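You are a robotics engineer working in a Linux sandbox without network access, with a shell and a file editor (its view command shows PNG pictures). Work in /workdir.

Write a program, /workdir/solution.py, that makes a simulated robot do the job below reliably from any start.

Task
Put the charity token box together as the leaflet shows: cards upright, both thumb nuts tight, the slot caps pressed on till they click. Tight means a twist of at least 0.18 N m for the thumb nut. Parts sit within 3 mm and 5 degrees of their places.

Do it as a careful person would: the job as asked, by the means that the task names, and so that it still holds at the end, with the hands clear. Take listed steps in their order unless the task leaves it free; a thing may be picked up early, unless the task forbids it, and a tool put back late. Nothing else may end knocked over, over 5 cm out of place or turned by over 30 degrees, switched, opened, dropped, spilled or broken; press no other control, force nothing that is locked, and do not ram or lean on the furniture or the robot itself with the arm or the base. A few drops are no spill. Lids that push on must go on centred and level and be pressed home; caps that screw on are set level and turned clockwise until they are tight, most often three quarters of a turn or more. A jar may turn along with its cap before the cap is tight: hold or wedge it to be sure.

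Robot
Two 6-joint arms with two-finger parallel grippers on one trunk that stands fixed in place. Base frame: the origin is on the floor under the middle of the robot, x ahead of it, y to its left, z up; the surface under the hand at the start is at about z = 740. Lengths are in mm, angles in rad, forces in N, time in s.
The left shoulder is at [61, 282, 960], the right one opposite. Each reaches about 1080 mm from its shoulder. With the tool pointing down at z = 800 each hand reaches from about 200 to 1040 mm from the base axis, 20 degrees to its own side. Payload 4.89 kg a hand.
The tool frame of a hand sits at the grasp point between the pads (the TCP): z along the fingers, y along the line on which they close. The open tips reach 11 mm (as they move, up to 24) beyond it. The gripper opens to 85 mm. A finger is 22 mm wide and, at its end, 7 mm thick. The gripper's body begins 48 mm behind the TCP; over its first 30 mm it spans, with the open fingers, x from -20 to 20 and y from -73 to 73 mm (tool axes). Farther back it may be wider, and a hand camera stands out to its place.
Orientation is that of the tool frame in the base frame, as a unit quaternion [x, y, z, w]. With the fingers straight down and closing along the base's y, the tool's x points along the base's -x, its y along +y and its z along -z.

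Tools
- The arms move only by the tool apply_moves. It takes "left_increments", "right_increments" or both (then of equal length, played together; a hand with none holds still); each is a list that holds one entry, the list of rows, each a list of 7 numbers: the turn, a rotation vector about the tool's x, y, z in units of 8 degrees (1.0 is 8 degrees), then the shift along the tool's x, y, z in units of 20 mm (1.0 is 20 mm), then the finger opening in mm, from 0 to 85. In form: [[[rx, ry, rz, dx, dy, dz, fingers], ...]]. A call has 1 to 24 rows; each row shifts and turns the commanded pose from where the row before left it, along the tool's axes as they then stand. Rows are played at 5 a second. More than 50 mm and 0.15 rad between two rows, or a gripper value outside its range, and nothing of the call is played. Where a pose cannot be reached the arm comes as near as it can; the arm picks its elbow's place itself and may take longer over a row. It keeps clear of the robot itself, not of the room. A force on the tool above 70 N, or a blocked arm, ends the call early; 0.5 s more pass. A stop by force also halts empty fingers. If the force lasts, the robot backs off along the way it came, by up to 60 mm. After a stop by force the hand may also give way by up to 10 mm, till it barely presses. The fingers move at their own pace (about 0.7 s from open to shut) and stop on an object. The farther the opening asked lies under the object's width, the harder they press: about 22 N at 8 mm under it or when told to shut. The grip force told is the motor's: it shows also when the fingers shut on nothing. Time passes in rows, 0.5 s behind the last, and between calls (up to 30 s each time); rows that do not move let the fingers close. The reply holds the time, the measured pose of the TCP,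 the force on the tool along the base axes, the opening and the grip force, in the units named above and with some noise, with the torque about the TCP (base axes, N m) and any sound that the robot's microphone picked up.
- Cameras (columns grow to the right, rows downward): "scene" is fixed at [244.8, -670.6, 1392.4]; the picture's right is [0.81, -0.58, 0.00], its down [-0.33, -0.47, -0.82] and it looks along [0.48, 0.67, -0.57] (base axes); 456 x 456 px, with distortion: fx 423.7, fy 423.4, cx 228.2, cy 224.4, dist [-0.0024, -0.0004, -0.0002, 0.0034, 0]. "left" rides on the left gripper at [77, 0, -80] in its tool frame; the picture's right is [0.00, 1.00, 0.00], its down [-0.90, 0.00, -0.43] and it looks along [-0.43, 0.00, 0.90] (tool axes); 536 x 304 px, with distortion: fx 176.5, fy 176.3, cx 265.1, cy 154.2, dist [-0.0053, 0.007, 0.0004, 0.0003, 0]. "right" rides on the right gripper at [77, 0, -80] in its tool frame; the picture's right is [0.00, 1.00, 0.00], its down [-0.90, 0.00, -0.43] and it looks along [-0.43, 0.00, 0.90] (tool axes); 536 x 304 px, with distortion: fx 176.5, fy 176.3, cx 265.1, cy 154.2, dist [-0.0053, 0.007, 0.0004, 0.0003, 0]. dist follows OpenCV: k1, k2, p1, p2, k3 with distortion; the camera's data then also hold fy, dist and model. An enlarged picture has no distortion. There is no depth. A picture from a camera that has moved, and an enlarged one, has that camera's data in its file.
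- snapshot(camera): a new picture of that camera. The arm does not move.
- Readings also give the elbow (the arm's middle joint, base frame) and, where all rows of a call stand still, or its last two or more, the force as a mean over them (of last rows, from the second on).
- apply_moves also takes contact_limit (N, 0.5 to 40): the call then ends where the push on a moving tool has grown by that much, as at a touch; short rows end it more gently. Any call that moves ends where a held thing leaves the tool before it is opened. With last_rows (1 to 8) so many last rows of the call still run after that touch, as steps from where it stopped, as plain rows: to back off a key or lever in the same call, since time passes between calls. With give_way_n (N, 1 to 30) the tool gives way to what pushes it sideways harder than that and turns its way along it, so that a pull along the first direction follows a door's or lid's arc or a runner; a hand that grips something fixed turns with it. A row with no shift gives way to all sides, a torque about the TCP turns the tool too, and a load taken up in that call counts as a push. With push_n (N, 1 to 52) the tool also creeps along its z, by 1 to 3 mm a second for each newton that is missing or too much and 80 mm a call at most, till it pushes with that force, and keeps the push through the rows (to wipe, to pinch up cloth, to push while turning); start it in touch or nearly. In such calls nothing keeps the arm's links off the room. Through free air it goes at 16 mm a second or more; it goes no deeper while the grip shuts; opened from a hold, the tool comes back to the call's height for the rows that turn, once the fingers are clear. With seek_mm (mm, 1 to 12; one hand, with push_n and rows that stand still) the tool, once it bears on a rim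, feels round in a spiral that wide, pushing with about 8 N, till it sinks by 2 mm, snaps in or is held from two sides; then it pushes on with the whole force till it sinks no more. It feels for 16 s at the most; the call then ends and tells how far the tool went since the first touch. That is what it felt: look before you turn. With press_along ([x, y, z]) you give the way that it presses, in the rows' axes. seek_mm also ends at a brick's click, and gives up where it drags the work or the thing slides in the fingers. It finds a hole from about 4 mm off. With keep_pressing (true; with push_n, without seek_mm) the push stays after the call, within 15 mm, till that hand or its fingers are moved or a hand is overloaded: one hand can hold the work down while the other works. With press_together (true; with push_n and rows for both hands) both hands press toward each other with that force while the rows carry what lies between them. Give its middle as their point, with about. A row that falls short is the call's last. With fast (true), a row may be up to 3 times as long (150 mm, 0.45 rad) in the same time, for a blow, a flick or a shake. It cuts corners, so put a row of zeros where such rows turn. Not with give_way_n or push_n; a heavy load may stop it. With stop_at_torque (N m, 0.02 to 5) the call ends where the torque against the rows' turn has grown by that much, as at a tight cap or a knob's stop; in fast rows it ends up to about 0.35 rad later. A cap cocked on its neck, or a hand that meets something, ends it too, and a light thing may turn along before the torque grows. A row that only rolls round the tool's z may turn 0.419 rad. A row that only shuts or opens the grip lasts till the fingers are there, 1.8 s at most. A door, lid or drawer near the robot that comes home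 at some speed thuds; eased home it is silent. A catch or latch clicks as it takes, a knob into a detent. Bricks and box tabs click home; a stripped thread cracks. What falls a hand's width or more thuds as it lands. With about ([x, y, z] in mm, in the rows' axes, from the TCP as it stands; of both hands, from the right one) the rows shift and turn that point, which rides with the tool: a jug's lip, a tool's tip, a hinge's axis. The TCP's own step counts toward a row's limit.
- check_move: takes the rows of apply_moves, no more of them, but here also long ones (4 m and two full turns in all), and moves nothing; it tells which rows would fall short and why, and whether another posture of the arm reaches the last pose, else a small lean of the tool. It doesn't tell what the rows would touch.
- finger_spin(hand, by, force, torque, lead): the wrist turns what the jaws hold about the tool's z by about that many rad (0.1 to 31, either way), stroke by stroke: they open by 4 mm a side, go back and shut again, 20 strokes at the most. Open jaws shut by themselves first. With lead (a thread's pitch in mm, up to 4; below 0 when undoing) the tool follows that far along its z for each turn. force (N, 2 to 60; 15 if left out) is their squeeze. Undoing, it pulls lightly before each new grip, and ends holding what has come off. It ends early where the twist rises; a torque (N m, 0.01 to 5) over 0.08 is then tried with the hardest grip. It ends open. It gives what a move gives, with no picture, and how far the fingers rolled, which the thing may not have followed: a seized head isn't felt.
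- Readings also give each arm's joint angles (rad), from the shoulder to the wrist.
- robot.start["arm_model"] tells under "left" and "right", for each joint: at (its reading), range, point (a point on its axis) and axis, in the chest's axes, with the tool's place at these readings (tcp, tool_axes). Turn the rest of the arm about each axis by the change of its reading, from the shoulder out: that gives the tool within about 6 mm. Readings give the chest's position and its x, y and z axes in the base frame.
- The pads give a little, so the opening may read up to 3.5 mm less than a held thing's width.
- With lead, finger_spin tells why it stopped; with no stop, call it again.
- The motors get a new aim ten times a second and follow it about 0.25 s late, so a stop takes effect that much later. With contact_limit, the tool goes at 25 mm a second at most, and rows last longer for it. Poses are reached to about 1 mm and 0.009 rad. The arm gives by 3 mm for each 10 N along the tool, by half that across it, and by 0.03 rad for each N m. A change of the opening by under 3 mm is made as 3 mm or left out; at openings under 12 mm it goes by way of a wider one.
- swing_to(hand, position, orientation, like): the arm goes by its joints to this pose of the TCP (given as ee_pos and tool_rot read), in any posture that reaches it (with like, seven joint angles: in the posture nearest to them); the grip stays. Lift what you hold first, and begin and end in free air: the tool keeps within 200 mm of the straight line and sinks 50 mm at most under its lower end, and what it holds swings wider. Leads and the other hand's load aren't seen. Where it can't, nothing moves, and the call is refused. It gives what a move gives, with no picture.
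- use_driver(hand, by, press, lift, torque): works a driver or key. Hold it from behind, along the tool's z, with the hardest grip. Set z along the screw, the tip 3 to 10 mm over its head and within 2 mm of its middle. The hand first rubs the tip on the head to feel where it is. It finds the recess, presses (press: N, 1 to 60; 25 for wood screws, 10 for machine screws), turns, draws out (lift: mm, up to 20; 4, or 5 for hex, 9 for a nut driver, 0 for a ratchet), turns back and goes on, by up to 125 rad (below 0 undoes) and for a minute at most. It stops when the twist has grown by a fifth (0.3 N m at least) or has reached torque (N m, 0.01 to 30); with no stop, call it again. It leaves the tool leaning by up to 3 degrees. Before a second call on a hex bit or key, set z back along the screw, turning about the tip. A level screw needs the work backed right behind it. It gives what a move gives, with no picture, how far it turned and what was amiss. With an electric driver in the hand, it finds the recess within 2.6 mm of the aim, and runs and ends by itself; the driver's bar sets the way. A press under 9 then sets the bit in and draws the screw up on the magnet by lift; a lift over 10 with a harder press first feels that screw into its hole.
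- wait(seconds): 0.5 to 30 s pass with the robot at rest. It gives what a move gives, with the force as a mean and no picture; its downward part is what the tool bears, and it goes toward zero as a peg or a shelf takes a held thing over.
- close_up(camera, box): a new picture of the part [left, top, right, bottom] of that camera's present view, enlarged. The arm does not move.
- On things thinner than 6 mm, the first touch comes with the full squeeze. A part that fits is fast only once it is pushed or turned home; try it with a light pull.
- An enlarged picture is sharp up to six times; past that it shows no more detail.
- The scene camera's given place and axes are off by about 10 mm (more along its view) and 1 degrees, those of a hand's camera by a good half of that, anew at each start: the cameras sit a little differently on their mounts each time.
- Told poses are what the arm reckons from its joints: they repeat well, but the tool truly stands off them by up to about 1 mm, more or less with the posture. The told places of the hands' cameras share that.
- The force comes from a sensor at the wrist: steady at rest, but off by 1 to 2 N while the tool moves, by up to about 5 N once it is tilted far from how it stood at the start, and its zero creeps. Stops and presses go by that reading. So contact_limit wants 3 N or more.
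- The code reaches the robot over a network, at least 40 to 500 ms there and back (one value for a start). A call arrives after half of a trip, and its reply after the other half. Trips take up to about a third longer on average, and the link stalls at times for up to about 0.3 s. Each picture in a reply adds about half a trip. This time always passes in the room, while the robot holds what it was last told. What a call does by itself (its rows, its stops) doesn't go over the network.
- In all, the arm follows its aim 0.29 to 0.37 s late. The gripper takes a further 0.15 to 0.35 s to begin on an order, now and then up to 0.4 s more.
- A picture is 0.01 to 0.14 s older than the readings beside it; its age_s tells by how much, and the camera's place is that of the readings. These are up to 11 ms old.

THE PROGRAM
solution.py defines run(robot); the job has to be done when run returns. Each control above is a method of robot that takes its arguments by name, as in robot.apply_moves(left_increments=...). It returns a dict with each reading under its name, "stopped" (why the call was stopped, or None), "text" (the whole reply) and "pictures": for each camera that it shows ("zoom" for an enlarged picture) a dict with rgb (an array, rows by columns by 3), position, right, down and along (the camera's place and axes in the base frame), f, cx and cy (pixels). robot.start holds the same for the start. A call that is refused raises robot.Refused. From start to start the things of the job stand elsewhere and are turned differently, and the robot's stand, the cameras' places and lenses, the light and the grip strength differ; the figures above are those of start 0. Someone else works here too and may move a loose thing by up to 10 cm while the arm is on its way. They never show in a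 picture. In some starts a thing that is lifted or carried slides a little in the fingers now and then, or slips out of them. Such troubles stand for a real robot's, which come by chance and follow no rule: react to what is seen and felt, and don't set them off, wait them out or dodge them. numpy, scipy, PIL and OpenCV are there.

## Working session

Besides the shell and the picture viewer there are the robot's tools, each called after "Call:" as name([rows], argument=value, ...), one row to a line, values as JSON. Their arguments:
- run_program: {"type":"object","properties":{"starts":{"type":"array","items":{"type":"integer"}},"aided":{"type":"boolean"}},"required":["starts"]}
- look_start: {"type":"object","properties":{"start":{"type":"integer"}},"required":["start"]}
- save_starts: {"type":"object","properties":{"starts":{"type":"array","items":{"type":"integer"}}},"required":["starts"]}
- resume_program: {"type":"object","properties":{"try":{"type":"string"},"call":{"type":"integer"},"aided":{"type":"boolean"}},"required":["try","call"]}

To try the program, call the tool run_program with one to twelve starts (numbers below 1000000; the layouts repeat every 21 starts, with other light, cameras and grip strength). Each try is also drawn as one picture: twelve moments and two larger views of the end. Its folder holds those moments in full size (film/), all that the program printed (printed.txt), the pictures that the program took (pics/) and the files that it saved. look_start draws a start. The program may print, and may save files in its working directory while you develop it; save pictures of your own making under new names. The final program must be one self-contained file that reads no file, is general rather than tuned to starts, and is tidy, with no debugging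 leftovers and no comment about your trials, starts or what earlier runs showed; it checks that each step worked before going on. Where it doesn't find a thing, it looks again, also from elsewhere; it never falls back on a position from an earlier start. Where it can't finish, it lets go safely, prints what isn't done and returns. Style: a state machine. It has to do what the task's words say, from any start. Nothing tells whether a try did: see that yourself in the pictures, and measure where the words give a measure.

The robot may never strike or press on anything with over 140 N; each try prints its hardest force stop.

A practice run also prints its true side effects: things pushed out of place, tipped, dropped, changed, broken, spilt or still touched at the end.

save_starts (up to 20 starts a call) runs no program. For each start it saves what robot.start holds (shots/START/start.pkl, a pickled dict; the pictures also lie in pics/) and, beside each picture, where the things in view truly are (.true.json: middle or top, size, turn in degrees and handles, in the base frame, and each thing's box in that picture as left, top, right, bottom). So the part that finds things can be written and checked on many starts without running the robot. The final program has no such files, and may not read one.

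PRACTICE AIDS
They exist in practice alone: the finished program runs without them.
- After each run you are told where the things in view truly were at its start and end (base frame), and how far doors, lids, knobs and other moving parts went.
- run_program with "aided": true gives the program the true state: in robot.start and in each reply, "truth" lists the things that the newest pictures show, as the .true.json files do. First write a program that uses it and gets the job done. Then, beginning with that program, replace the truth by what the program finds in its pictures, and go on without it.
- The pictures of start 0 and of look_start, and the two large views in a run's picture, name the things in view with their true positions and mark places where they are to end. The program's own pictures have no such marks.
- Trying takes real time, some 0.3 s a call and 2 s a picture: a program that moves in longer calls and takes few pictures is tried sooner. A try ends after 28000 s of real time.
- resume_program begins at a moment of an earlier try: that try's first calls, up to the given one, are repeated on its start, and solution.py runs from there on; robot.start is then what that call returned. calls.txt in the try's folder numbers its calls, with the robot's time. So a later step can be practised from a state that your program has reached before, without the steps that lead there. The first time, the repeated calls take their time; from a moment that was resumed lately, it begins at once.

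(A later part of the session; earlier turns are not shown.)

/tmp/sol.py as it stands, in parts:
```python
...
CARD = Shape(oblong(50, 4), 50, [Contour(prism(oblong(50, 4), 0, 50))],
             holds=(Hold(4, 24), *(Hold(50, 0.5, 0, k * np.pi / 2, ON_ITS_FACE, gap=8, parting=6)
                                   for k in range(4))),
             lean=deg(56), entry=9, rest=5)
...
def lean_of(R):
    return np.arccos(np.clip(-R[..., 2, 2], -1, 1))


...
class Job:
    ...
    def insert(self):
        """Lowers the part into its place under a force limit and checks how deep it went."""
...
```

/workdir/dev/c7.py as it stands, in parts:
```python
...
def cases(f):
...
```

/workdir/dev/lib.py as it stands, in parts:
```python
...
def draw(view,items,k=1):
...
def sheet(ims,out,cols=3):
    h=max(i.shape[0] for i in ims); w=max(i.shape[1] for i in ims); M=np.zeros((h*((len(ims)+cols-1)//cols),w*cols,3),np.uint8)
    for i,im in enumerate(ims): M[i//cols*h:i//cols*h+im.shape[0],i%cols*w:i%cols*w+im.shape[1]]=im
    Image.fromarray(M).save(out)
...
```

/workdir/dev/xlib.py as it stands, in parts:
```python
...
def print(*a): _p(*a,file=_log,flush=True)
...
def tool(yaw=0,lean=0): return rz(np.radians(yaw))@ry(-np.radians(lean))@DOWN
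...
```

```bash
cd /workdir/dev; cat src/p6_job.py
```

```text
# ----------------------------------------------------------------------------------- the job

IN_HAND = (3.0, 0.7, 3.0, 0.01, 0.08, 0.02)     # how far a held part may be off, in tool axes
NEARBY = (3.0, 3.0, 3.0, 0.05, 0.05, 0.05)
TIGHTEN_TO = 0.3                                # N m; the job asks for 0.18 at least
MOST_TRIES = 30                                 # plans and insertions for any one place
SURVEY_YAWS = (0, 60, -60)                      # of the tool, in surveys that follow each other


class Trouble(Exception):
    """The job can't be finished."""


class Job:
    """The state machine: each state is a method that returns the next state.

    survey > calibrate > take_stock > choose, and for each place from there
    choose > locate > pick > carry > align > insert > (tighten) > check > (press) > choose.
    A part that is not where it should be leads by scan > search back to choose.
    """

    def __init__(self, robot):
        self.link = Link(robot)
        self.arms = [Arm(self.link, side) for side in ("left", "right")]
        self.places = leaflet()
        self.parts = [Part(place.shape, place.colour) for place in self.places]
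        self.base, self.rack = Part(BASE, "green"), Part(RACK, "black")
        self.arm = self.arms[0]         # the arm at work
        self.place = self.places[0]     # the place being filled
        self.plan = None
        self.held = None                # the plan's part in the tool frame, while it is held
        self.views = []                 # the newest wide pictures
        self.table = None               # map of the table top
        self.ground = None              # map of the heights of what is not a known part
        self.lost = None                # the part that is sought
        self.lost_at = None             # the point where it was last
        self.surveys = 0                # made for what is sought
        self.failed = []                # tool poses at which a grip failed
        self.box_just_found = False

    def run(self):
        state = self.survey
        while state:
            try:
                state = state()
            except (Trouble, self.link.robot.Refused) as trouble:
                print("Can't go on:", trouble)
                state = None if state == self.finish else self.finish
        faults = [f"the {place.name} {place.fault}" for place in self.places if place.fault]
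        print(f"Not done: {'; '.join(faults)}." if faults else "The token box is put together.")

    # ---- what is known

    def loose(self):
        placed = [place.part for place in self.places]
        return [part for part in self.parts if part not in placed]

    def known(self):
        """The things that stand free on the table and are not lost."""
        return [thing for thing in [self.rack] + self.loose() if thing.pose]

    def seat(self, place):
        return self.base.pose @ place.seat

    def built(self, base, places=None):
        """The solids of the filled places, with the box's base at that pose."""
        return [(base @ place.seat)(place.shape.corners)
                for place in places or self.places if place.part]

    def relief(self, without, finished=False):
        solids = [thing.corners for thing in self.known() if thing is not without]
        solids += [self.base.pose(solid) for solid in BASE_SOLIDS]
        solids += [self.seat(place)(place.shape.corners) for place in self.places
                   if place.part or (finished and place.shape is not CAP)]
        return Relief(self.table, self.ground, solids)

    def is_new(self, part, pose):
        """Whether a find is none of the other things of that shape."""
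        others = [thing.middle for thing in self.parts
                  if thing.pose and thing is not part and thing.shape is part.shape]
        return all(np.linalg.norm(pose(part.shape.middle) - other) > 15 for other in others)

    def notice(self, views, things):
        """Brings the things' poses up to date from the views and returns those that were seen."""
        seen, missed = [], []
        for thing in things:
            if thing.pose and not any(view.shows(thing.middle) for view in views):
                continue
            pose, support = refit(views, thing, 4) if thing.pose else (None, 0)
            (seen if support >= SURE else missed).append(thing)
            if support >= 0.7:
                thing.pose = pose
        views = [view.without(self.built(self.base.pose)) for view in views]
        for thing in missed:
            for pose in find(views, self.table, thing.shape, thing.colour):
                if self.is_new(thing, pose):
                    thing.pose = pose
                    seen.append(thing)
                    break
        return seen

    def chart_paper(self):
        """Maps the leaflet, which is white and not the top plate, as an obstacle."""
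        paper = np.uint8(footprint(self.views, "white", [TABLE + 10])[0] > 0.6)
        for part in self.parts:
            if part.pose and part.shape is PLATE:
                fill(paper, (part.pose(prism(oblong(340, 100), 0))[:, :2] - MAP_ORIGIN) / CELL, 0)
        paper = cv2.morphologyEx(cv2.morphologyEx(paper, cv2.MORPH_CLOSE, disc(25)),
                                 cv2.MORPH_OPEN, disc(10))
        self.ground = TABLE + 130 * np.float32(paper)

    def count_try(self):
        self.place.tries += 1
        if self.place.tries > MOST_TRIES:
            raise Trouble(f"all tries at the {self.place.name} have failed")

    def lose(self, part, point):
        """Notes that the part has to be sought round that point, and returns the state for it."""
        part.pose, self.lost, self.lost_at = None, part, np.r_[point[:2], TABLE]
        return self.scan

    # ---- planning

    def planner(self, part, finished=False):
        return Planner(self.arms, self.relief(part, finished), part, self.failed)

    def plan_for(self, place):
        """The cheapest way to fill the place, by way of a free spot if there is no other."""
        planners = [self.planner(part) for part in self.known() if part.is_like(place)]
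        plans = [planner.towards(self.seat(place), place) for planner in planners]
        if not any(plans):
            plans = [planner.relay(self.seat(place), place) for planner in planners]
        return min(filter(None, plans), key=lambda plan: plan.cost, default=None)

    def plan_ahead(self):
        """A plan to fetch a nut or cap that the tubes and the plate would be in the way of."""
        for part in self.known() if self.place.shape is TUBE else []:
            if part.shape in (NUT, CAP) and not self.planner(part, finished=True).picks:
                place = next(place for place in self.places if part.is_like(place))
                if plan := self.planner(part).relay(self.seat(place), place):
                    return plan
        return None

    # ---- looking

    @property
    def other_arm(self):
        return next(arm for arm in self.arms if arm is not self.arm)

    def use(self, arm):
        """Makes it the arm at work and sends the other out of the way."""
        self.arm = arm
        self.other_arm.park()

    def use_nearest(self, point):
        self.use(min(self.arms, key=lambda arm: np.linalg.norm(point - arm.shoulder)
                     - 100 * (arm is self.arm)))

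    def view_from(self, point, distance, roll, slant=0, takes_in=None):
        """A picture of the point; the tool's roll and slant are in degrees."""
        arm = self.arm
        arm.asked = arm.asked if self.held else 85.0
        arm.travel(arm.aloft(arm.viewpoint(point, distance, deg(roll), deg(slant))))
        return arm.look(takes_in)

    def views_round(self, point, shape):
        """Enlarged pictures from three sides of a part near the point."""
        reach = np.linalg.norm(shape.corners - shape.middle, axis=1).max() + 25
        takes_in = point + reach * np.r_[np.eye(3), -np.eye(3)]
        return [self.view_from(point, 300, roll, 15, takes_in) for roll in (-115, 0, 115)]

    def close_view(self, pose, margin=12.0):
        """A picture of the plan's part at that pose, from where the arm is."""
        corners = self.plan.part.shape.corners
        return self.arm.look(pose(corners + margin * np.sign(corners - corners.mean(0))))

    def fit_box(self, views, guess, reach, slack):
        """The pose of the box's base and its support; what stands on it or is held is left out."""
        def bare(view):
            tool = view.tool if view.arm is self.arm else self.arm.pose
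            return view.without(self.built(guess) + [tool(self.arm.load)] * bool(self.held))

        return fit([bare(view) for view in views], SOCKETS, "green", guess, reach, level(slack))

    def watch_box(self):
        """Has the resting arm look at the box: its picture, if the box has not moved, else None."""
        base, tool = self.base.pose, self.arm.pose
        view = self.other_arm.look(base(AROUND_BOX)).without(
            tool(block(*ranges)) for ranges in finger_blocks(self.arm.read("opening")) + BODY_BLOCKS)
        seen, support = self.fit_box([view], base, 8, 8)
        trusted, self.box_just_found = self.box_just_found, False
        if support >= SURE and np.abs(seen(BASE.corners) - base(BASE.corners)).max() < 3:
            view.told = base @ seen.inverse() @ view.told
        elif not trusted:
            return None
        return view

    def remeasure_box(self):
        """Looks for the box from three sides of where it stood; tells whether it was found."""
        old, turned = self.base.pose, 25 * (self.place.tries % 3 - 1)
        views = [self.view_from(old.p, 400, roll + turned) for roll in (-90, 0, 90)]
        guesses = [old] + [Pose(pose.p, spin(old.yaw + wrap(pose.yaw - old.yaw, np.pi)))
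                           for pose in likely_places(views, self.table, BASE, "green", 2)]
        pose, support = max((self.fit_box(views, self.fit_box(views, guess, 16, 30)[0], 4, 30)
                             for guess in guesses), key=lambda found: found[1])
        if support >= 0.4:
            self.base.pose = Pose([*pose.p[:2], TABLE], spin(pose.yaw))
        return support >= 0.4

    def measure_seat(self, view):
        """The place's seat as a close picture of the base, or of the top plate, shows it."""
        top = next(place for place in self.places if place.shape is PLATE)
        if top.done:
            above = self.built(self.base.pose, self.places[self.places.index(top) + 1:])
            pose, support = fit([view.without(above + [view.tool(self.arm.load)])], PLATE, "white",
                                self.seat(top), 2, level(0.7))
            pose = pose @ top.seat.inverse()
        else:
            pose, support = self.fit_box([view], self.base.pose, 2, 0.7)
        return (pose if support >= SURE else self.base.pose) @ self.place.seat

    def measure_held(self, views):
        """Updates how the part sits in the fingers, in which it may have slid down."""
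        part, tool = self.plan.part, self.arm.pose
        fits = [(slid, *fit(views, part.shape, part.colour, (tool @ self.held).raised(-slid), 4,
                            IN_HAND, tool @ Pose([0, 0, 10]))) for slid in (0, 6, 12)]
        _, pose, support = max(fits, key=lambda found: found[2] - 0.01 * found[0])
        if support >= 0.35:
            self.hold(pose)

    def is_seated(self, views, seat):
        """Whether the views show the place's part within 3 mm and 5 degrees of the seat."""
        shape = self.place.shape
        pose, support = fit(views, shape, self.place.colour, seat, 4, NEARBY, seat @ Pose(shape.middle))
        off = seat.inverse() @ pose
        angle = off.tilt if shape.any_yaw else np.linalg.norm(rotvec(off.R))
        return (support >= (0.3 if shape is TUBE else SURE) and angle < deg(5)
                and np.linalg.norm(off(shape.middle) - shape.middle) < 3)

    # ---- holding

    def hold(self, pose):
        """Notes the pose of the part in the fingers, or with None that they are empty."""
        self.held = pose and self.arm.pose.inverse() @ pose
        self.arm.load = self.held(self.plan.part.shape.points) if pose else NOTHING

    def holding(self):
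        return abs(self.arm.read("opening") - self.plan.hold.width) <= 3

    def tool_for(self, goal):
        """The tool's pose that brings the held part to the goal."""
        return goal @ self.plan.turn @ self.held.inverse()

    def bring(self, tool):
        self.arm.follow(self.relief(self.plan.part).low_route(self.arm, tool))

    def lower(self, tool, start, limit):
        """Goes from that height down to the pose, and a little past it; tells if it touched."""
        for gap in (5, 0):
            self.arm.move(tool.raised(start + gap), step=4)
        return bool(self.arm.move(tool.raised(-5), step=2, contact_limit=limit))

    def withdraw(self):
        """Opens the fingers a little and draws them off the part."""
        arm, hold = self.arm, self.plan.hold
        if self.held:
            self.plan.part.pose = arm.pose @ self.held
            self.hold(None)
        arm.grip(max(arm.asked, hold.width + hold.parting))
        arm.move(backed_off(arm.pose, self.plan.part.corners), step=15)

    def slipped(self):
        """Notes that the part has left the fingers, and returns the state that seeks it."""
        point = (self.arm.pose @ self.held)(self.plan.part.shape.middle)
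        self.hold(None)
        self.arm.move(self.arm.aloft(self.arm.pose))
        return self.lose(self.plan.part, point)

    # ---- states

    def survey(self):
        """Takes pictures of the whole table."""
        if self.surveys == len(SURVEY_YAWS):
            raise Trouble("a part of the box is nowhere to be seen")
        yaw, self.views = deg(SURVEY_YAWS[self.surveys]), []
        self.surveys += 1
        for arm in self.arms:
            self.use(arm)
            arm.asked = 85.0
            for x, y, lean in ((730, 430, 0), (900, 430, 10), (900, 140, 10), (730, 140, 0)):
                R = turn([0, -deg(lean), 0]) @ spin(yaw * arm.sign) @ DOWN
                arm.travel(Pose([x, 40 + y * arm.sign, 1050], R))
                self.views.append(arm.look())
        return self.search if self.base.pose else self.calibrate

    def calibrate(self):
        """Finds the box's base and fits each camera's mount to views of it from all round."""
        self.table = table_top(self.views)
        guesses = likely_places(self.views, self.table, BASE, "green", 1)
        if not guesses:
            return self.survey
        pose = guesses[0]
        for arm in reversed(self.arms):
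            self.use(arm)
            views = [view for view in self.views if view.arm is arm]
            for distance, roll, slant in ((300, -135, 0), (380, -80, 0), (280, -30, 0),
                                          (310, 30, 25), (380, 80, 0), (300, 135, 0)):
                views.append(self.view_from(pose.p, distance, roll, slant, pose(AROUND_BOX)))
            arm.park()
            views.append(arm.look(pose(AROUND_BOX)))
            for reach in (20, 8):
                pose, support = fit(views, BASE, "green", Pose([*pose.p[:2], TABLE], pose.R), reach,
                                    (30, 30, 0.3, 1e-4, 1e-4, 0.3), calibrate=arm)
            if support < 0.65:
                arm.mount = Pose()
                return self.survey
        self.base.pose = oriented(views, BASE, Pose([*pose.p[:2], TABLE], pose.R))
        return self.take_stock

    def take_stock(self):
        """Finds all that is loose in the survey."""
        self.notice(self.views, [self.rack] + self.parts)
        self.chart_paper()
        self.surveys = 0
        return self.choose

    def choose(self):
        """Plans the next move."""
        self.place = next((place for place in self.places if not place.done), None)
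        if not self.place:
            return self.finish
        self.count_try()
        wanted = [part for part in self.loose() if part.is_like(self.place)]
        for part in wanted + [part for part in self.loose() if part.shape is TUBE]:
            if not part.pose:
                return self.lose(part, self.base.pose.p)
        self.plan = self.plan_ahead() or self.plan_for(self.place)
        return self.locate if self.plan else self.lose(wanted[0], wanted[0].middle)

    def locate(self):
        """Looks at the part, its neighbours and the box, and plans anew if any has moved."""
        part = self.plan.part
        before = {thing: thing.middle for thing in self.known()}
        tool = part.pose @ self.plan.grip
        self.use(self.plan.arm)
        view = self.view_from(part.pose.p, 340, np.degrees(self.arm.posture(tool.p, tool.R)[1]))
        if part not in self.notice([view], list(before)):
            self.failed.append(tool)
            return self.lose(part, part.middle)
        if not self.watch_box():
            return self.find_box
        moved = any(np.linalg.norm(thing.middle - middle) > 5 for thing, middle in before.items())
        return self.choose if moved else self.pick

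    def find_box(self):
        """Finds the box after it has moved."""
        self.count_try()
        self.box_just_found = self.remeasure_box()
        if not self.box_just_found:
            return self.find_box
        return self.carry if self.held else self.choose

    def scan(self):
        """Takes pictures from three sides of where the lost part was last."""
        self.use_nearest(self.lost_at)
        self.views = [self.view_from(self.lost_at, 400, roll) for roll in (-90, 0, 90)]
        self.surveys = 0
        return self.search

    def search(self):
        """Looks closely at patches of the lost part's colour till one is the part."""
        part = self.lost
        self.notice(self.views, self.known())
        others = [thing.corners for thing in self.parts + [self.rack]
                  if thing.pose and thing.colour == part.colour]
        views = [view.without(others) for view in self.views]
        found = patches(views, self.table & (self.ground <= TABLE), part, TABLE)
        if part.shape in (NUT, CAP, PLATE):
            found += patches(views, self.relief(part).heights > self.ground + 100, part,
                             TABLE + SHOULDER)
        found.sort(key=lambda patch: np.linalg.norm(patch[0] - self.lost_at) / 600 - min(patch[1], 1))
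        for point, _ in found[:3]:
            self.use_nearest(point)
            views = [view.without(others) for view in self.views_round(point + 20 * UP, part.shape)]
            pose, support = find_fallen(views, self.table, part.shape, part.colour, point)
            if support >= SURE and self.is_new(part, pose):
                part.pose = pose
                return self.choose
        return self.survey

    def pick(self):
        """Measures the part from close by, takes it and checks its width."""
        arm, plan = self.arm, self.plan
        part, tool = plan.part, plan.part.pose @ plan.grip
        arm.asked = plan.hold.width + plan.hold.gap
        arm.travel(backed_off(tool, part.corners))
        pose, support = refit([self.close_view(part.pose)], part, 5)
        if support >= SURE:
            part.pose, tool = pose, pose @ plan.grip
            arm.move(backed_off(tool, part.corners, 5))
            arm.move(tool, step=5, contact_limit=6)
            if np.linalg.norm(arm.pose.p - tool.p) < 3:
                arm.grip(max(plan.hold.width - 12, 0))
        if not self.holding():
            self.failed.append(tool)
            self.withdraw()
            return self.lose(part, part.middle)
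        self.hold(pose)
        self.link.heard = ""
        on_stud = part.shape is NUT and np.linalg.norm(pose.p - self.seat(self.place).p) < NUT.play
        return self.tighten if on_stud else self.carry

    def carry(self):
        """Takes the part to just over its goal."""
        plan = self.plan
        if plan.place:
            plan.goal = self.seat(plan.place)
        self.bring(self.tool_for(plan.goal).raised(plan.part.shape.entry * bool(plan.place) + 18))
        if not self.holding():
            return self.slipped()
        return self.align if plan.place else self.set_down

    def set_down(self):
        """Stands the part on its free spot."""
        part = self.plan.part
        self.measure_held([self.close_view(self.arm.pose @ self.held, 20)])
        self.lower(self.tool_for(self.plan.goal).raised(-5), 13, 4)
        if not self.holding():
            return self.slipped()
        self.withdraw()
        if self.plan.goal.tilt:
            return self.lose(part, part.middle)
        part.pose = Pose([*part.pose.p[:2], TABLE], spin(part.pose.yaw))
        return self.choose

    def align(self):
        """Measures the held part and its seat."""
        self.count_try()
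        side = self.watch_box()
        if not side:
            return self.find_box
        view = self.close_view(self.arm.pose @ self.held, 20)
        self.plan.goal = self.measure_seat(view)
        side.told = self.plan.goal @ self.seat(self.place).inverse() @ side.told
        self.measure_held([view, side] if self.place.shape is CARD else [view])
        return self.insert

    def insert(self):
        """Lowers the part into its place under a force limit and checks how deep it went."""
        arm, place, shape = self.arm, self.place, self.place.shape
        aside = spin(2.4 * place.misses) @ [0.4 * np.sqrt(max(place.misses - 1, 0) % 12), 0, 0]
        tool = self.tool_for(self.plan.goal).shifted(aside)
        touched = self.lower(tool, shape.entry + 3, 3.5 if shape is CARD else 5)
        if self.holding() and arm.pose.p[2] - tool.p[2] > shape.play and shape is not CARD:
            arm.push(8, rows=3, seek_mm=3)      # a card would turn in the fingers under this push
        if not self.holding():
            return self.slipped()
        if not touched or arm.pose.p[2] - tool.p[2] > shape.play:
            place.misses += 1
            arm.move(tool.raised(shape.entry + 14), step=15)
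            return self.align if self.holding() else self.slipped()
        if shape is NUT:
            return self.tighten
        self.withdraw()
        return self.check

    def tighten(self):
        """Runs the nut down its stud till the twist says that it is tight."""
        arm, seat = self.arm, self.plan.goal
        lowest = seat.p[2] + fingertip(self.plan.hold.width) + 7    # keeps the tips off the plate
        for _ in range(6):
            arm.move(arm.pose.raised(max(0, lowest - arm.pose.p[2])))
            reply = self.link.call("finger_spin", hand=arm.side, by=25, force=15,
                                   torque=TIGHTEN_TO, lead=1.0)
            arm.asked = arm.read("opening")
            if tight := "torque asked for" in reply["text"]:
                break
        self.hold(seat)
        self.withdraw()
        return self.check if tight else self.lose(self.plan.part, seat.p)

    def check(self):
        """Looks whether the part sits in its place; if not sure, also from all round."""
        place, part = self.place, self.plan.part
        self.arm.grip(85)
        if not self.is_seated([self.close_view(self.plan.goal)], self.plan.goal):
            self.remeasure_box()
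            seat = self.seat(place)
            if not self.is_seated(self.views_round(seat(part.shape.middle), part.shape), seat):
                return self.lose(part, seat.p)
        place.part, place.done, place.fault = part, True, None
        return self.press if place.shape is CAP else self.choose

    def press(self):
        """Pushes the cap home with the shut fingers, till it has clicked."""
        arm, top = self.arm, self.plan.goal(CAP.height * UP)
        R = arm.eased(Pose(top + 45 * UP, spin(arm.bearing(top)) @ DOWN)).R
        tool = Pose(top - fingertip(0) * R[:, 2], R)
        self.place.fault = "has not clicked"
        arm.grip(0)
        arm.travel(tool.raised(20))
        for force in (48, 52, 52):
            self.lower(tool, 10, 4)
            arm.push(force, rows=5)
            arm.move(tool.raised(20))
            if "snap" in self.link.heard:
                self.place.fault = None
                break
        return self.choose

    def finish(self):
        """Puts down what is still held and takes both hands away."""
        if self.held and self.holding():
            tool = self.plan.part.pose @ self.held.inverse()
            self.bring(tool.raised(25))
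            self.lower(tool.raised(-5), 25, 4)
            self.withdraw()
        self.arm.park()
        self.other_arm.park()


def run(robot):
    Job(robot).run()
```

```bash
cd /workdir/dev; cat probe.py; cat build.sh; cat sum.sh; cat lib.py; cat c6.py; cat c7.py; cat ed.py
```

```text
# ======================================================================== dev probe (not final)
import pickle as _pk, time as _time, traceback as _tb, os as _os
np.set_printoptions(precision=2, suppress=True, linewidth=200)
_LOG = None; _S = dict(n=0, job=None, truth={}, fits=[], views=[], quiet=0)
def _log(*a): print(*a, file=_LOG, flush=True)
_call = Link.call
def _lcall(self, name, **k):
    _S['n'] += 1
    t0 = _time.time(); s0 = self.reading['time_s']
    r = _call(self, name, **k)
    a = _S.setdefault('cost', {}).setdefault(name + ('+' + sorted(k)[-1] if 'push_n' in k else ''), [0, 0, 0]); a[0] += 1; a[1] += round(_time.time() - t0); a[2] += round(self.reading['time_s'] - s0)
    if r.get('truth'): _S['truth'] = r['truth']
    side = k.get('hand') or ('left' if 'left_increments' in k else 'right')
    if name != 'close_up' and (r.get('stopped') or r.get('heard') or name != 'apply_moves' or len(k) > 1):
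        extra = ' | '.join(l for l in r['text'].split('\n') if not l.startswith(('time_s', 'left_', 'right_', 'chest', 'left joints', 'right joints', 'truth')))
        extra = extra.replace('the force on the tool changed by as much as was asked; the commanded pose now lies on the row\'s line, as far along as the tool got', 'TOUCH')
        _log(f"    #{_S['n']} {name} t={r['time_s']} {[x for x in k if not x.endswith('increments')]} p={r[side+'_ee_pos']} F={r[side+'_force']} T={r[side+'_torque']} op={r[side+'_opening']} {extra[:400]}")
    return r
Link.call = _lcall
_vinit = View.__init__
def _vi(self, arm, picture):
    _vinit(self, arm, picture); self.n = _S['n']; self.idx = len(_S['views'])
    _S['views'].append(dict(n=self.n, side=arm.side, pic={**picture, 'rgb': cv2.imencode('.jpg', np.uint8(picture['rgb']), [cv2.IMWRITE_JPEG_QUALITY, 99, cv2.IMWRITE_JPEG_SAMPLING_FACTOR, cv2.IMWRITE_JPEG_SAMPLING_FACTOR_444])[1]}, pos=arm.read('ee_pos'), rot=arm.read('tool_rot'), opening=arm.read('opening'), truth=_S['truth'], state=_S.get('state')))
View.__init__ = _vi
_NAMES = {v: k for k, v in list(globals().items()) if isinstance(v, Shape)}
def _rel(a, b, axes=None):
    A = np.eye(3) if axes is None else axes
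    return f"d={(a.p - b.p) @ A} r={np.degrees(rotvec(a.R @ b.R.T) @ A)}"
def _true(shape, colour, pose):
    key = {'CARD': colour + ' cause', 'CAP': colour + ' slot', 'TUBE': 'tube', 'NUT': 'nut', 'PLATE': 'plate', 'BASE': 'base', 'SOCKETS': 'base', 'RACK': 'rack'}[_NAMES[shape]]
    c = pose([0, 0, 69.5 if shape in (BASE, SOCKETS) else shape.height / 2]); T = [t for t in _S['truth'] if key in t['name']]
    if not T: return ''
    t = min(T, key=lambda t: np.linalg.norm(c - t['centre']))
    return f" TRUE-est={(t['centre'] - c).round(1)} yaw{np.degrees(wrap(deg(t['yaw']) - pose.yaw, np.pi)) * (not shape.round):.1f} tilt{t['tilt']}"
_fit = fit
def fit(views, shape, colour, guess, reach, slack=ON_TABLE, frame=None, calibrate=None):
    pose, s = _fit(views, shape, colour, guess, reach, slack, frame, calibrate)
    if not _S['quiet']:
        _log(f"    fit {_NAMES[shape]} {colour} #{views[-1].n} sup={s:.2f} at={pose.p} {_rel(pose, guess, frame and frame.R)}{_true(shape, colour, pose)}" + (f" mount {calibrate.mount.p} {rotvec(calibrate.mount.R) * 1e3}" if calibrate else ''))
        _S['fits'].append(dict(views=[v.idx for v in views], shape=_NAMES[shape], colour=colour, guess=(guess.p, guess.R), pose=(pose.p, pose.R), reach=reach, slack=slack, frame=frame and (frame.p, frame.R), support=s, state=_S.get('state')))
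    return pose, s
def _quiet(f):
    def g(*a, **k):
        _S['quiet'] += 1
        try: return f(*a, **k)
        finally: _S['quiet'] -= 1
    return g
def _nm(p): return f"{_NAMES[p.shape]} {p.colour}"
_notice = _quiet(Job.notice)
def _n(self, views, parts):
    before = {p: p.pose for p in parts}
    seen = _notice(self, views, parts)
    for p in parts:
        if p in seen and before[p] and np.linalg.norm(p.pose.p - before[p].p) > 3: _log(f"    MOVED {_nm(p)} {before[p].p} -> {p.pose.p} tilt {np.degrees(p.pose.tilt):.0f}{_true(p.shape, p.colour, p.pose)}")
        if p not in seen and (not p.pose or any(v.shows(p.middle) for v in views)): _log(f"    {'UNSEEN' if len(views) > 1 or p is self.plan.part else 'unseen'} {_nm(p)} {p.pose and p.pose.p}{p.pose and _true(p.shape, p.colour, p.pose)}")
    return seen
Job.notice = _n
_ff = _quiet(find_fallen)
def find_fallen(views, table, shape, colour, near):
    t0 = _time.process_time(); pose, s = _ff(views, table, shape, colour, near)
    _log(f"    FALLEN {_NAMES[shape]} {colour} #{views[-1].n} near {near} sup={s:.2f} mid={pose(shape.middle)} tilt {np.degrees(pose.tilt):.0f} cpu {_time.process_time() - t0:.1f}{_true(shape, colour, pose)}")
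    _S['fits'].append(dict(views=[v.idx for v in views], shape=_NAMES[shape], colour=colour, near=near, guess=(pose.p, pose.R), pose=(pose.p, pose.R), support=s, state='fallen'))
    return pose, s
_pa = patches
def patches(*a):
    r = _pa(*a); _log('    patches', [(p.round().tolist(), round(float(s), 2)) for p, s in r][:12]); return r
_lr = Relief.low_route
def _route(self, arm, goal):
    t0 = _time.process_time(); r = _lr(self, arm, goal); h = [t(arm.load)[:, 2].min() - TABLE for t in r]
    _log(f"    route {len(r)} rows, heights {np.int32(h[::3]).tolist()} cpu {_time.process_time() - t0:.1f}"); return r
Relief.low_route = _route
_follow = Arm.follow
def _fo(self, poses, **k):
    r = _follow(self, poses, **k); e = np.linalg.norm(self.pose.p - poses[-1].p)
    if not r and e > 3: _log(f"    SHORT {self.side} by {e:.0f} of {poses[-1].p}")
    return r
Arm.follow = _fo
def _wrap(name):
    f = getattr(Job, name)
    def g(self):
        _S['job'] = self; _S['state'] = name; t0 = _time.process_time()
        if name != 'choose': _log(f"  [{name}] #{_S['n']} t={self.link.reading['time_s']}")
        if name == 'search' and _S['truth']:
            key = {'CARD': 'cause', 'CAP': 'slot', 'TUBE': 'tube', 'NUT': 'nut', 'PLATE': 'plate'}[_NAMES[self.lost.shape]]
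            _log('    TRUTH', _nm(self.lost), [(t['name'][:4], t['centre'], t['yaw'], t['tilt']) for t in _S['truth'] if key in t['name']])
        r = f(self)
        if name == 'choose' and r.__name__ == 'locate':
            p = self.plan; t = p.part.pose @ p.grip
            _log(f"== {p.place.name if p.place else 'RELAY ' + _nm(p.part) + ' to ' + str(p.goal.p[:2]) + ' tilt %.0f' % np.degrees(p.goal.tilt)} from {p.part.pose.p} {p.arm.side} lean {np.degrees(lean_of(t.R)):.0f}/{np.degrees(lean_of((p.goal @ p.turn @ p.grip).R)):.0f} w {p.hold.width} cost {p.cost:.0f} cpu {_time.process_time() - t0:.1f}")
        if name == 'choose' and r.__name__ == 'scan': _log(f"== NOPLAN {self.place.name} cpu {_time.process_time() - t0:.1f}")
        return r
    g.__name__ = name; setattr(Job, name, g)
for _name in STATES_: _wrap(_name)
_run = run
def run(robot):
    global _LOG
    _LOG = open('log.txt', 'w'); t0 = _time.time()
    try: _run(robot)
    except Exception: _log(_tb.format_exc()); print('CRASH', _tb.format_exc()[-600:])
    j = _S['job']; _log(f"END t={j.link.reading['time_s']} calls={_S['n']} views={len(_S['views'])} real={_time.time() - t0:.0f} cpu={_time.process_time():.0f} undone={[p.name for p in j.places if not p.done]}"); _log('COST', _S['cost'])
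    _pk.dump(dict(views=_S['views'], fits=_S['fits'], mounts={a.side: (a.mount.p, a.mount.R) for a in j.arms}, start={k: v for k, v in robot.start.items()}), open('data.pkl', 'wb'))
#!/bin/bash
# build.sh [final] [extra file]
cd /workdir; cat dev/src/p*.py > solution.py
if [ "$1" != final ]; then
  python3 - <<'P' >> solution.py
import re
s=open('/workdir/dev/src/p6_job.py').read(); s=s[s.index('# ---- states'):]
print('\nSTATES_ =',re.findall(r'def (\w+)\(self\):',s))
P
  cat dev/probe.py $1 >> solution.py
fi
python3 -c "import solution" && grep -c "" solution.py; grep "^STATES_" solution.py
#!/bin/bash
# sum.sh NNN : what was unusual in each run of the batch
for d in /workdir/runs/$1_*; do echo "#### $(basename $d) $(cat $d/printed.txt | head -3)"; grep -E "MOVED|UNSEEN|RELAY|TRUTH|\[(search|dropped|recover|give_up)\]|heard: [^s]|stopped in row [0-9]+ \([a-z]+ hand\): ([^Ti]|it[^ ]|it [^s])|Traceback|Error|^END" $d/log.txt | cut -c1-${2:-200} | head -${3:-12}; done
import sys,glob,pickle,time
src=''.join(open(f).read() for f in sorted(glob.glob('/workdir/dev/src/p*.py')))
open('/tmp/sol.py','w').write(src); sys.path.insert(0,'/tmp')
from sol import *
import sol
from PIL import Image
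np.set_printoptions(precision=2,suppress=True,linewidth=170)
class FA:
    def __init__(s,side): s.side=side; s.mount=Pose()
    def read(s,n): return s.op
def mkview(arm,v):
    if v['pic']['rgb'].ndim<3: v['pic']['rgb']=cv2.imdecode(v['pic']['rgb'],1)
    arm.pose=Pose(v['pos'],Rotation.from_quat(v['rot']).as_matrix()); arm.op=v['opening']; w=View(arm,v['pic']); w.tag=v.get('tag'); return w
def load(f):
    D=pickle.load(open(f,'rb')); arms={s:FA(s) for s in('left','right')}
    return D,arms,[mkview(arms[v['side']],v) for v in D['views']]
def draw(view,items,k=1):
    im=cv2.resize(np.uint8(view.rgb),None,fx=k,fy=k,interpolation=cv2.INTER_CUBIC)
    im[cv2.resize(view.free,None,fx=k,fy=k)<.5]//=2
    for shape,colour,pose in items:
        for c in shape.contours:
            pts,n,_=view.trace(c,pose)
            if not len(pts): continue
            px=view.project(pose(pts)); e,g=view.edges(px,n,c.tint or COLOURS[colour][1],3)
            sp=np.hypot(.5,.2*view.scale(pose(pts)))
            for p,q,gg,s in zip(px,e,g,sp):
                cv2.circle(im,tuple(np.int32(np.round(((p+.5)*k-.5)*16))),12,(0,255,0) if gg and np.linalg.norm(p-q)<2.5*s else (255,0,255),-1,cv2.LINE_AA,4)
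    return im
def sheet(ims,out,cols=3):
    h=max(i.shape[0] for i in ims); w=max(i.shape[1] for i in ims); M=np.zeros((h*((len(ims)+cols-1)//cols),w*cols,3),np.uint8)
    for i,im in enumerate(ims): M[i//cols*h:i//cols*h+im.shape[0],i%cols*w:i%cols*w+im.shape[1]]=im
    Image.fromarray(M).save(out)
def drops(pattern='runs/018_*'):
    """(run, state, views, wide view, truth) for each dropped part that stayed on the table"""
    out=[]
    for d in sorted(glob.glob('/workdir/'+pattern)):
        D,arms,views=load(d+'/data.pkl')
        for s,(p,R) in D['mounts'].items(): arms[s].mount=Pose(p,R)
        G={}
        for k,v in enumerate(D['views']):
            if isinstance(v['state'],tuple): G.setdefault(v['state'][1],[]).append(k)
        for i,ks in G.items():
            st=D['views'][ks[0]]['state']; t=st[4]
            T=[q for q in D['views'][ks[-1]]['truth'] if q['name']==t['name']]
            if 735<t['centre'][2]<860 and T:
                t2=min(T,key=lambda q:np.linalg.norm(np.subtract(q['centre'],t['centre'])))
                out.append(dict(run=d[-11:],shape=st[2],colour=st[3],t=t2,drift=np.linalg.norm(np.subtract(t2['centre'],t['centre'])),views=[views[k] for k in ks[:4]],wide=views[ks[0]-1],survey=views[:8],truth=D['views'][ks[-1]]['truth']))
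    return out
"extract the held-part cases from runs into one small pickle"
import sys; sys.path.insert(0,'/workdir/dev')
from lib import *
out=[]
for d in sorted(glob.glob(sys.argv[1])):
    D=pickle.load(open(d+'/data.pkl','rb')); F=D['fits']; cnt={}; lastv=None
    ref=[f for f in F if f['state']=='calibrate'][-1]; ref=Pose(*ref['pose']); ref=Pose([*ref.p[:2],740],spin(wrap(ref.yaw+np.pi/2,np.pi)-np.pi/2))
    for i,f in enumerate(F):
        if f['state']=='align' and f['shape']=='CARD' and f['views']!=lastv:
            lastv=f['views']; cnt[f['colour']]=cnt.get(f['colour'],0)+1
            if cnt[f['colour']]==1: g0=f['guess']; t0=D['views'][f['views'][0]]
            if cnt[f['colour']] in(1,2,4,9,20):
                out.append(dict(run=d[-11:],n=cnt[f['colour']],colour=f['colour'],views=[D['views'][k] for k in f['views']],mounts=D['mounts'],guess=g0,tool0=(t0['pos'],t0['rot']),base=(ref.p,ref.R)))
pickle.dump(out,open(sys.argv[2],'wb')); print(len(out))
import sys; sys.path.insert(0,'/workdir/dev')
from lib import *
def cases(f):
  for c in pickle.load(open(f,'rb')):
    arms={s:FA(s) for s in('left','right')}
    for s,(p,R) in c['mounts'].items(): arms[s].mount=Pose(p,R)
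    own,side=[mkview(arms[v['side']],v) for v in c['views']]
    T={t['name']:t for v in c['views'] for t in v['truth']}; t=T[c['colour']+' cause card']
    g=own.tool@Pose(c['tool0'][0],Rotation.from_quat(c['tool0'][1]).as_matrix()).inverse()@Pose(*c['guess'])
    side=side.without(own.tool(block(*r)) for r in finger_blocks(own.opening)+BODY_BLOCKS)
    yield c,own,side,t,g,Pose(*c['base'])
if __name__=='__main__':
  for c,own,side,t,g,base in cases('dev/cards19.pkl'):
    if c['n']>1: continue
    def err(p): return (t['centre']-p(CARD.middle))@base.R
    fr=own.tool@Pose([0,0,10])
    gap=copy(own); gap.free=own.free.copy(); fill(gap.free,own.project(own.tool(block([-40,40],[-1.2,1.2],[-10,24]))),1)
    a=fit([gap],CARD,c['colour'],g,8,(3,.7,3,.01,.005,.02),fr); b=fit([side],CARD,c['colour'],g,10,(3,.1,3,.01,.08,.02),fr)
    print(c['run'][-7:],c['colour'][0],own.arm.side[0],'guess',err(g).round(1),'own',err(a[0]).round(1),'side',err(b[0]).round(1),f"{b[1]:.2f} tilt {np.degrees(b[0].tilt):.1f}",t['tilt'])
def sub(f,a,b):
    f='/workdir/dev/src/'+f if not f.startswith('/') else f
    s=open(f).read(); assert s.count(a)==1,(f,a,s.count(a)); open(f,'w').write(s.replace(a,b))
def cut(f,a,b,new):
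    "replace from marker a up to (not including) marker b"
    f='/workdir/dev/src/'+f if not f.startswith('/') else f
    s=open(f).read(); i=s.index(a); j=s.index(b,i) if b else len(s); open(f,'w').write(s[:i]+new+s[j:])
```

```bash
cd /workdir/dev; cat t2.py; cat v.py; ls ../runs | tail -30; nproc; free -g
```

```text
"offline: detection on the stored surveys, then the plans for the whole job"
import sys; sys.path.insert(0,'/workdir/dev')
from lib import *
class FR:
    def __init__(s,start): s.start=start
def job(f):
    D,arms,V=load(f)
    M=D.get('mounts') or pickle.load(open(f.replace('data','mount'),'rb'))
    for s,(p,R) in M.items(): arms[s].mount=Pose(p,R)
    J=Job(FR(D['start'])); J.views=[v for v in V if v.tag=='survey'] or V[:8]
    J.table=table_top(J.views); p=find(J.views,J.table,BASE,'green')[0]
    J.base.pose=Pose(p.p,spin(wrap(p.yaw+np.pi/2,np.pi)-np.pi/2)); J.take_stock(); return J
def put(J,arm,tool,op):
    J.link.reading=dict(J.link.reading,**{arm.side+'_ee_pos':tool.p,arm.side+'_tool_rot':Rotation.from_matrix(tool.R).as_quat(),arm.side+'_opening':op})
if __name__=='__main__':
  ims=[]
  for f in sorted(glob.glob(sys.argv[1])):
    t0=time.time(); J=job(f)
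    print(f"{f[5:16]} {time.time()-t0:.1f}s base {np.degrees(J.base.pose.yaw):.0f} missing {[p.colour for p in J.parts+[J.rack] if not p.pose]}"); out=''
    im=cv2.cvtColor(np.uint8(np.where(J.table,230,120)-(J.relief(None).heights-TABLE)**.5*12),cv2.COLOR_GRAY2RGB)
    while True:
        t0=time.time(); st=J.choose()
        if st.__name__!='locate': out+=' => '+st.__name__; break
        p=J.plan; t=p.part.pose@p.grip; lean=np.degrees(lean_of(t.R)); J.arm=p.arm
        put(J,p.arm,t,p.hold.width); J.hold(p.part.pose)
        r=J.relief(p.part).low_route(p.arm,J.tool_for(p.goal).raised(p.part.shape.entry*bool(p.place)+18)); h=[q(p.arm.load)[:,2].min()-TABLE for q in r]; J.hold(None)
        for q,z in zip(r,h): cv2.circle(im,tuple(int(c) for c in cells(q.p)[::-1]),2,(0,160,0) if z<60 else (230,140,0) if z<100 else (255,0,0),-1)
        out+=f" {p.place.name.split()[-1][:2] if p.place else 'RELAY'}{'' if p.place else ':'+p.part.colour+str(p.goal.p[:2].astype(int))}{p.arm.side[0].upper()}{lean:.0f}({p.cost:.0f},h{max(h):.0f}{',%.0fs'%(time.time()-t0) if time.time()-t0>3 else ''})"
        if p.place: p.place.part=p.part; p.place.done=True
        p.part.pose=p.goal@p.turn
    print('  ',out); ims.append(im.transpose(1,0,2)[::-1,::-1])
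  sheet(ims[:6],'view/t2.png',2)
# v.py run n1 n2 ... : the fits drawn in the views with these call numbers
import sys; sys.path.insert(0,'/workdir/dev')
from lib import *
D,arms,views=load(f'runs/{sys.argv[1]}/data.pkl')
for s,(p,R) in D['mounts'].items(): arms[s].mount=Pose(p,R)
ims=[]
for n in sys.argv[2:]:
    i=[k for k,v in enumerate(D['views']) if v['n']==int(n.rstrip('r'))][0]
    items=[(getattr(sol,f['shape']),f['colour'],Pose(*f['pose'])) for f in D['fits'] if i in f['views']]
    ims.append(np.uint8(views[i].rgb) if n.endswith('r') else draw(views[i],items))
sheet(ims,'view/v.png',3 if len(ims)>4 else 2)
016_start25
016_start26
017_start0
017_start1
017_start10
017_start11
017_start2
017_start3
017_start4
017_start5
017_start6
017_start7
017_start8
017_start9
018_start21
018_start23
018_start27
018_start33
018_start35
018_start37
019_start0
019_start1
019_start10
019_start12
019_start13
019_start26
019_start4
019_start6
019_start8
019_start9
2
               total        used        free      shared  buff/cache   available
Mem:               3           0           3           0           0           3
Swap:              0           0           0
```

```bash
cd /workdir; python3 dev/c7.py; cat > dev/c8.py <<'E'
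import sys; sys.path.insert(0,'/workdir/dev')
from c7 import *
ims=[]
for c,own,side,t,g,base in cases('dev/cards19.pkl'):
    if c['n']>1: continue
    if (c['run'][-6:],c['colour']) in (('start0','yellow'),('start8','blue'),('start9','blue'),('tart26','blue')):
        ims+= [draw(own,[(CARD,c['colour'],g)]),draw(side,[(CARD,c['colour'],g)])]
        print(c['run'],own.arm.side,np.degrees(lean_of(own.tool.R)),own.rgb.shape, own.f, side.f)
sheet(ims,'view/v.png',2)
E
python3 dev/c8.py
```

```text
_start0 b r guess [1.4 0.5 0.3] own [0.6 0.2 0.8] side [ 1.   0.5 -0.6] 1.00 tilt 1.0 0
_start0 y r guess [-0.6  0.9 -5.9] own [-0.9  0.4 -5.8] side [ 1.7  0.9 -1.1] 1.00 tilt 0.5 0
_start0 r r guess [0.2 0.2 0.4] own [ 0.6 -0.   0.4] side [ 0.6  0.2 -1. ] 1.00 tilt 0.7 0
_start1 b r guess [-0.4 -0.1 -0.1] own [-1.3  0.1  0.6] side [-1.  -0.1  0.2] 1.00 tilt 0.3 0
_start1 y r guess [0.7 0.3 0.2] own [0.5 0.3 0.7] side [ 0.9  0.3 -0.2] 1.00 tilt 0.3 0
start10 b l guess [-0.5  0.1 -0.1] own [-0.7  0.7  0.7] side [-2.   0.1 -0.4] 1.00 tilt 0.5 0
start10 y r guess [ 0.7 -1.2 -0.1] own [ 0.3 -1.   0.6] side [-0.1 -1.2 -0.2] 1.00 tilt 0.7 0
start10 r l guess [-0.5  0.3 -0.6] own [-0.8  0.1 -0.5] side [-3.2  0.2 -2.4] 1.00 tilt 0.6 1
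start12 b r guess [ 0.4 -0.3 -0. ] own [-0.7 -0.2  0.3] side [-0.6 -0.3  0. ] 1.00 tilt 0.2 0
start12 y r guess [-1. -0. -0.] own [-0.   0.3  0.5] side [-0.8 -0.  -0. ] 1.00 tilt 0.5 0
start12 r r guess [ 0.5  0.  -0.4] own [0.7 0.1 0.3] side [ 0.4  0.  -0.8] 1.00 tilt 0.9 0
start13 b r guess [ 0.8 -0.4 -0.1] own [-0.5 -0.1  0.2] side [ 0.1 -0.4 -1.3] 0.93 tilt 0.5 0
start13 y r guess [0.6 1.  0.1] own [0.6 0.4 0.8] side [ 2.2  1.  -2.4] 1.00 tilt 0.3 0
start13 r r guess [-0.6  0.7  0. ] own [0.6 0.7 0.4] side [ 1.7  0.7 -2. ] 1.00 tilt 0.1 0
start26 b l guess [-0.1  0.1 -0.1] own [ 0.1 -0.  -0.1] side [ 1.   0.1 -0. ] 1.00 tilt 0.2 0
start26 y l guess [-0.2 -0.3 -0. ] own [ 0.3 -0.6  0. ] side [ 0.8 -0.3 -0.1] 1.00 tilt 0.7 0
start26 r l guess [-0.5  0.4 -0.2] own [0.3 0.5 0.8] side [-0.1  0.4 -0.1] 1.00 tilt 0.2 1
_start4 b r guess [-0.9 -0.1 -0.6] own [-1.2 -0.4  0.3] side [ 0.3 -0.2 -0.9] 1.00 tilt 0.3 0
_start4 y r guess [-0.2 -1.2 -0.3] own [ 0.3 -0.8  0.1] side [-0.6 -1.2  0.1] 1.00 tilt 0.8 1
_start4 r r guess [-0.1 -0.6 -0.3] own [ 0.4 -0.6  0.2] side [ 0.3 -0.6 -0.3] 1.00 tilt 0.2 1
_start6 b r guess [-0.3 -0.5  0.1] own [-1.4 -0.5  0.7] side [ 0.6 -0.5 -0.9] 1.00 tilt 0.2 0
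_start6 y r guess [ 0.8 -0.8  0.4] own [ 0.6 -0.7  0.4] side [ 1.4 -0.8 -0.8] 1.00 tilt 0.4 0
_start6 r r guess [ 0.2 -0.8  0. ] own [-0.8 -2.1 -0.2] side [ 0.1 -0.8  0. ] 0.94 tilt 2.0 1
_start8 b r guess [0.2 0.4 0.1] own [0.6 0.3 0.9] side [0.2 0.4 0.1] 0.00 tilt 0.2 0
_start8 y r guess [ 0.4 -0.1 -0.6] own [-0.  -0.   0.1] side [-0.3 -0.1 -0.9] 0.45 tilt 0.8 0
_start9 b r guess [-0.1  0.7 -0.1] own [0.  0.6 1.2] side [-0.   0.7 -1.9] 0.21 tilt 0.5 0
_start9 y r guess [-0.4  0.1  0.2] own [ 0.8 -0.3  1. ] side [-0.4  0.1  0.2] 0.00 tilt 0.1 0
_start9 r r guess [-0.1 -0.3  0.2] own [ 0.8 -0.4  1.6] side [-0.1 -0.3  0.2] 0.00 tilt 0.3 1
/019_start0 right 5.027455635776003 (306, 536, 3) 295.0 758.0
019_start26 left 9.576176101917056 (306, 536, 3) 293.1 751.2
/019_start8 right 15.201245203100475 (306, 536, 3) 313.3 780.9
/019_start9 right 0.4129884701367338 (306, 536, 3) 293.0 790.2
```

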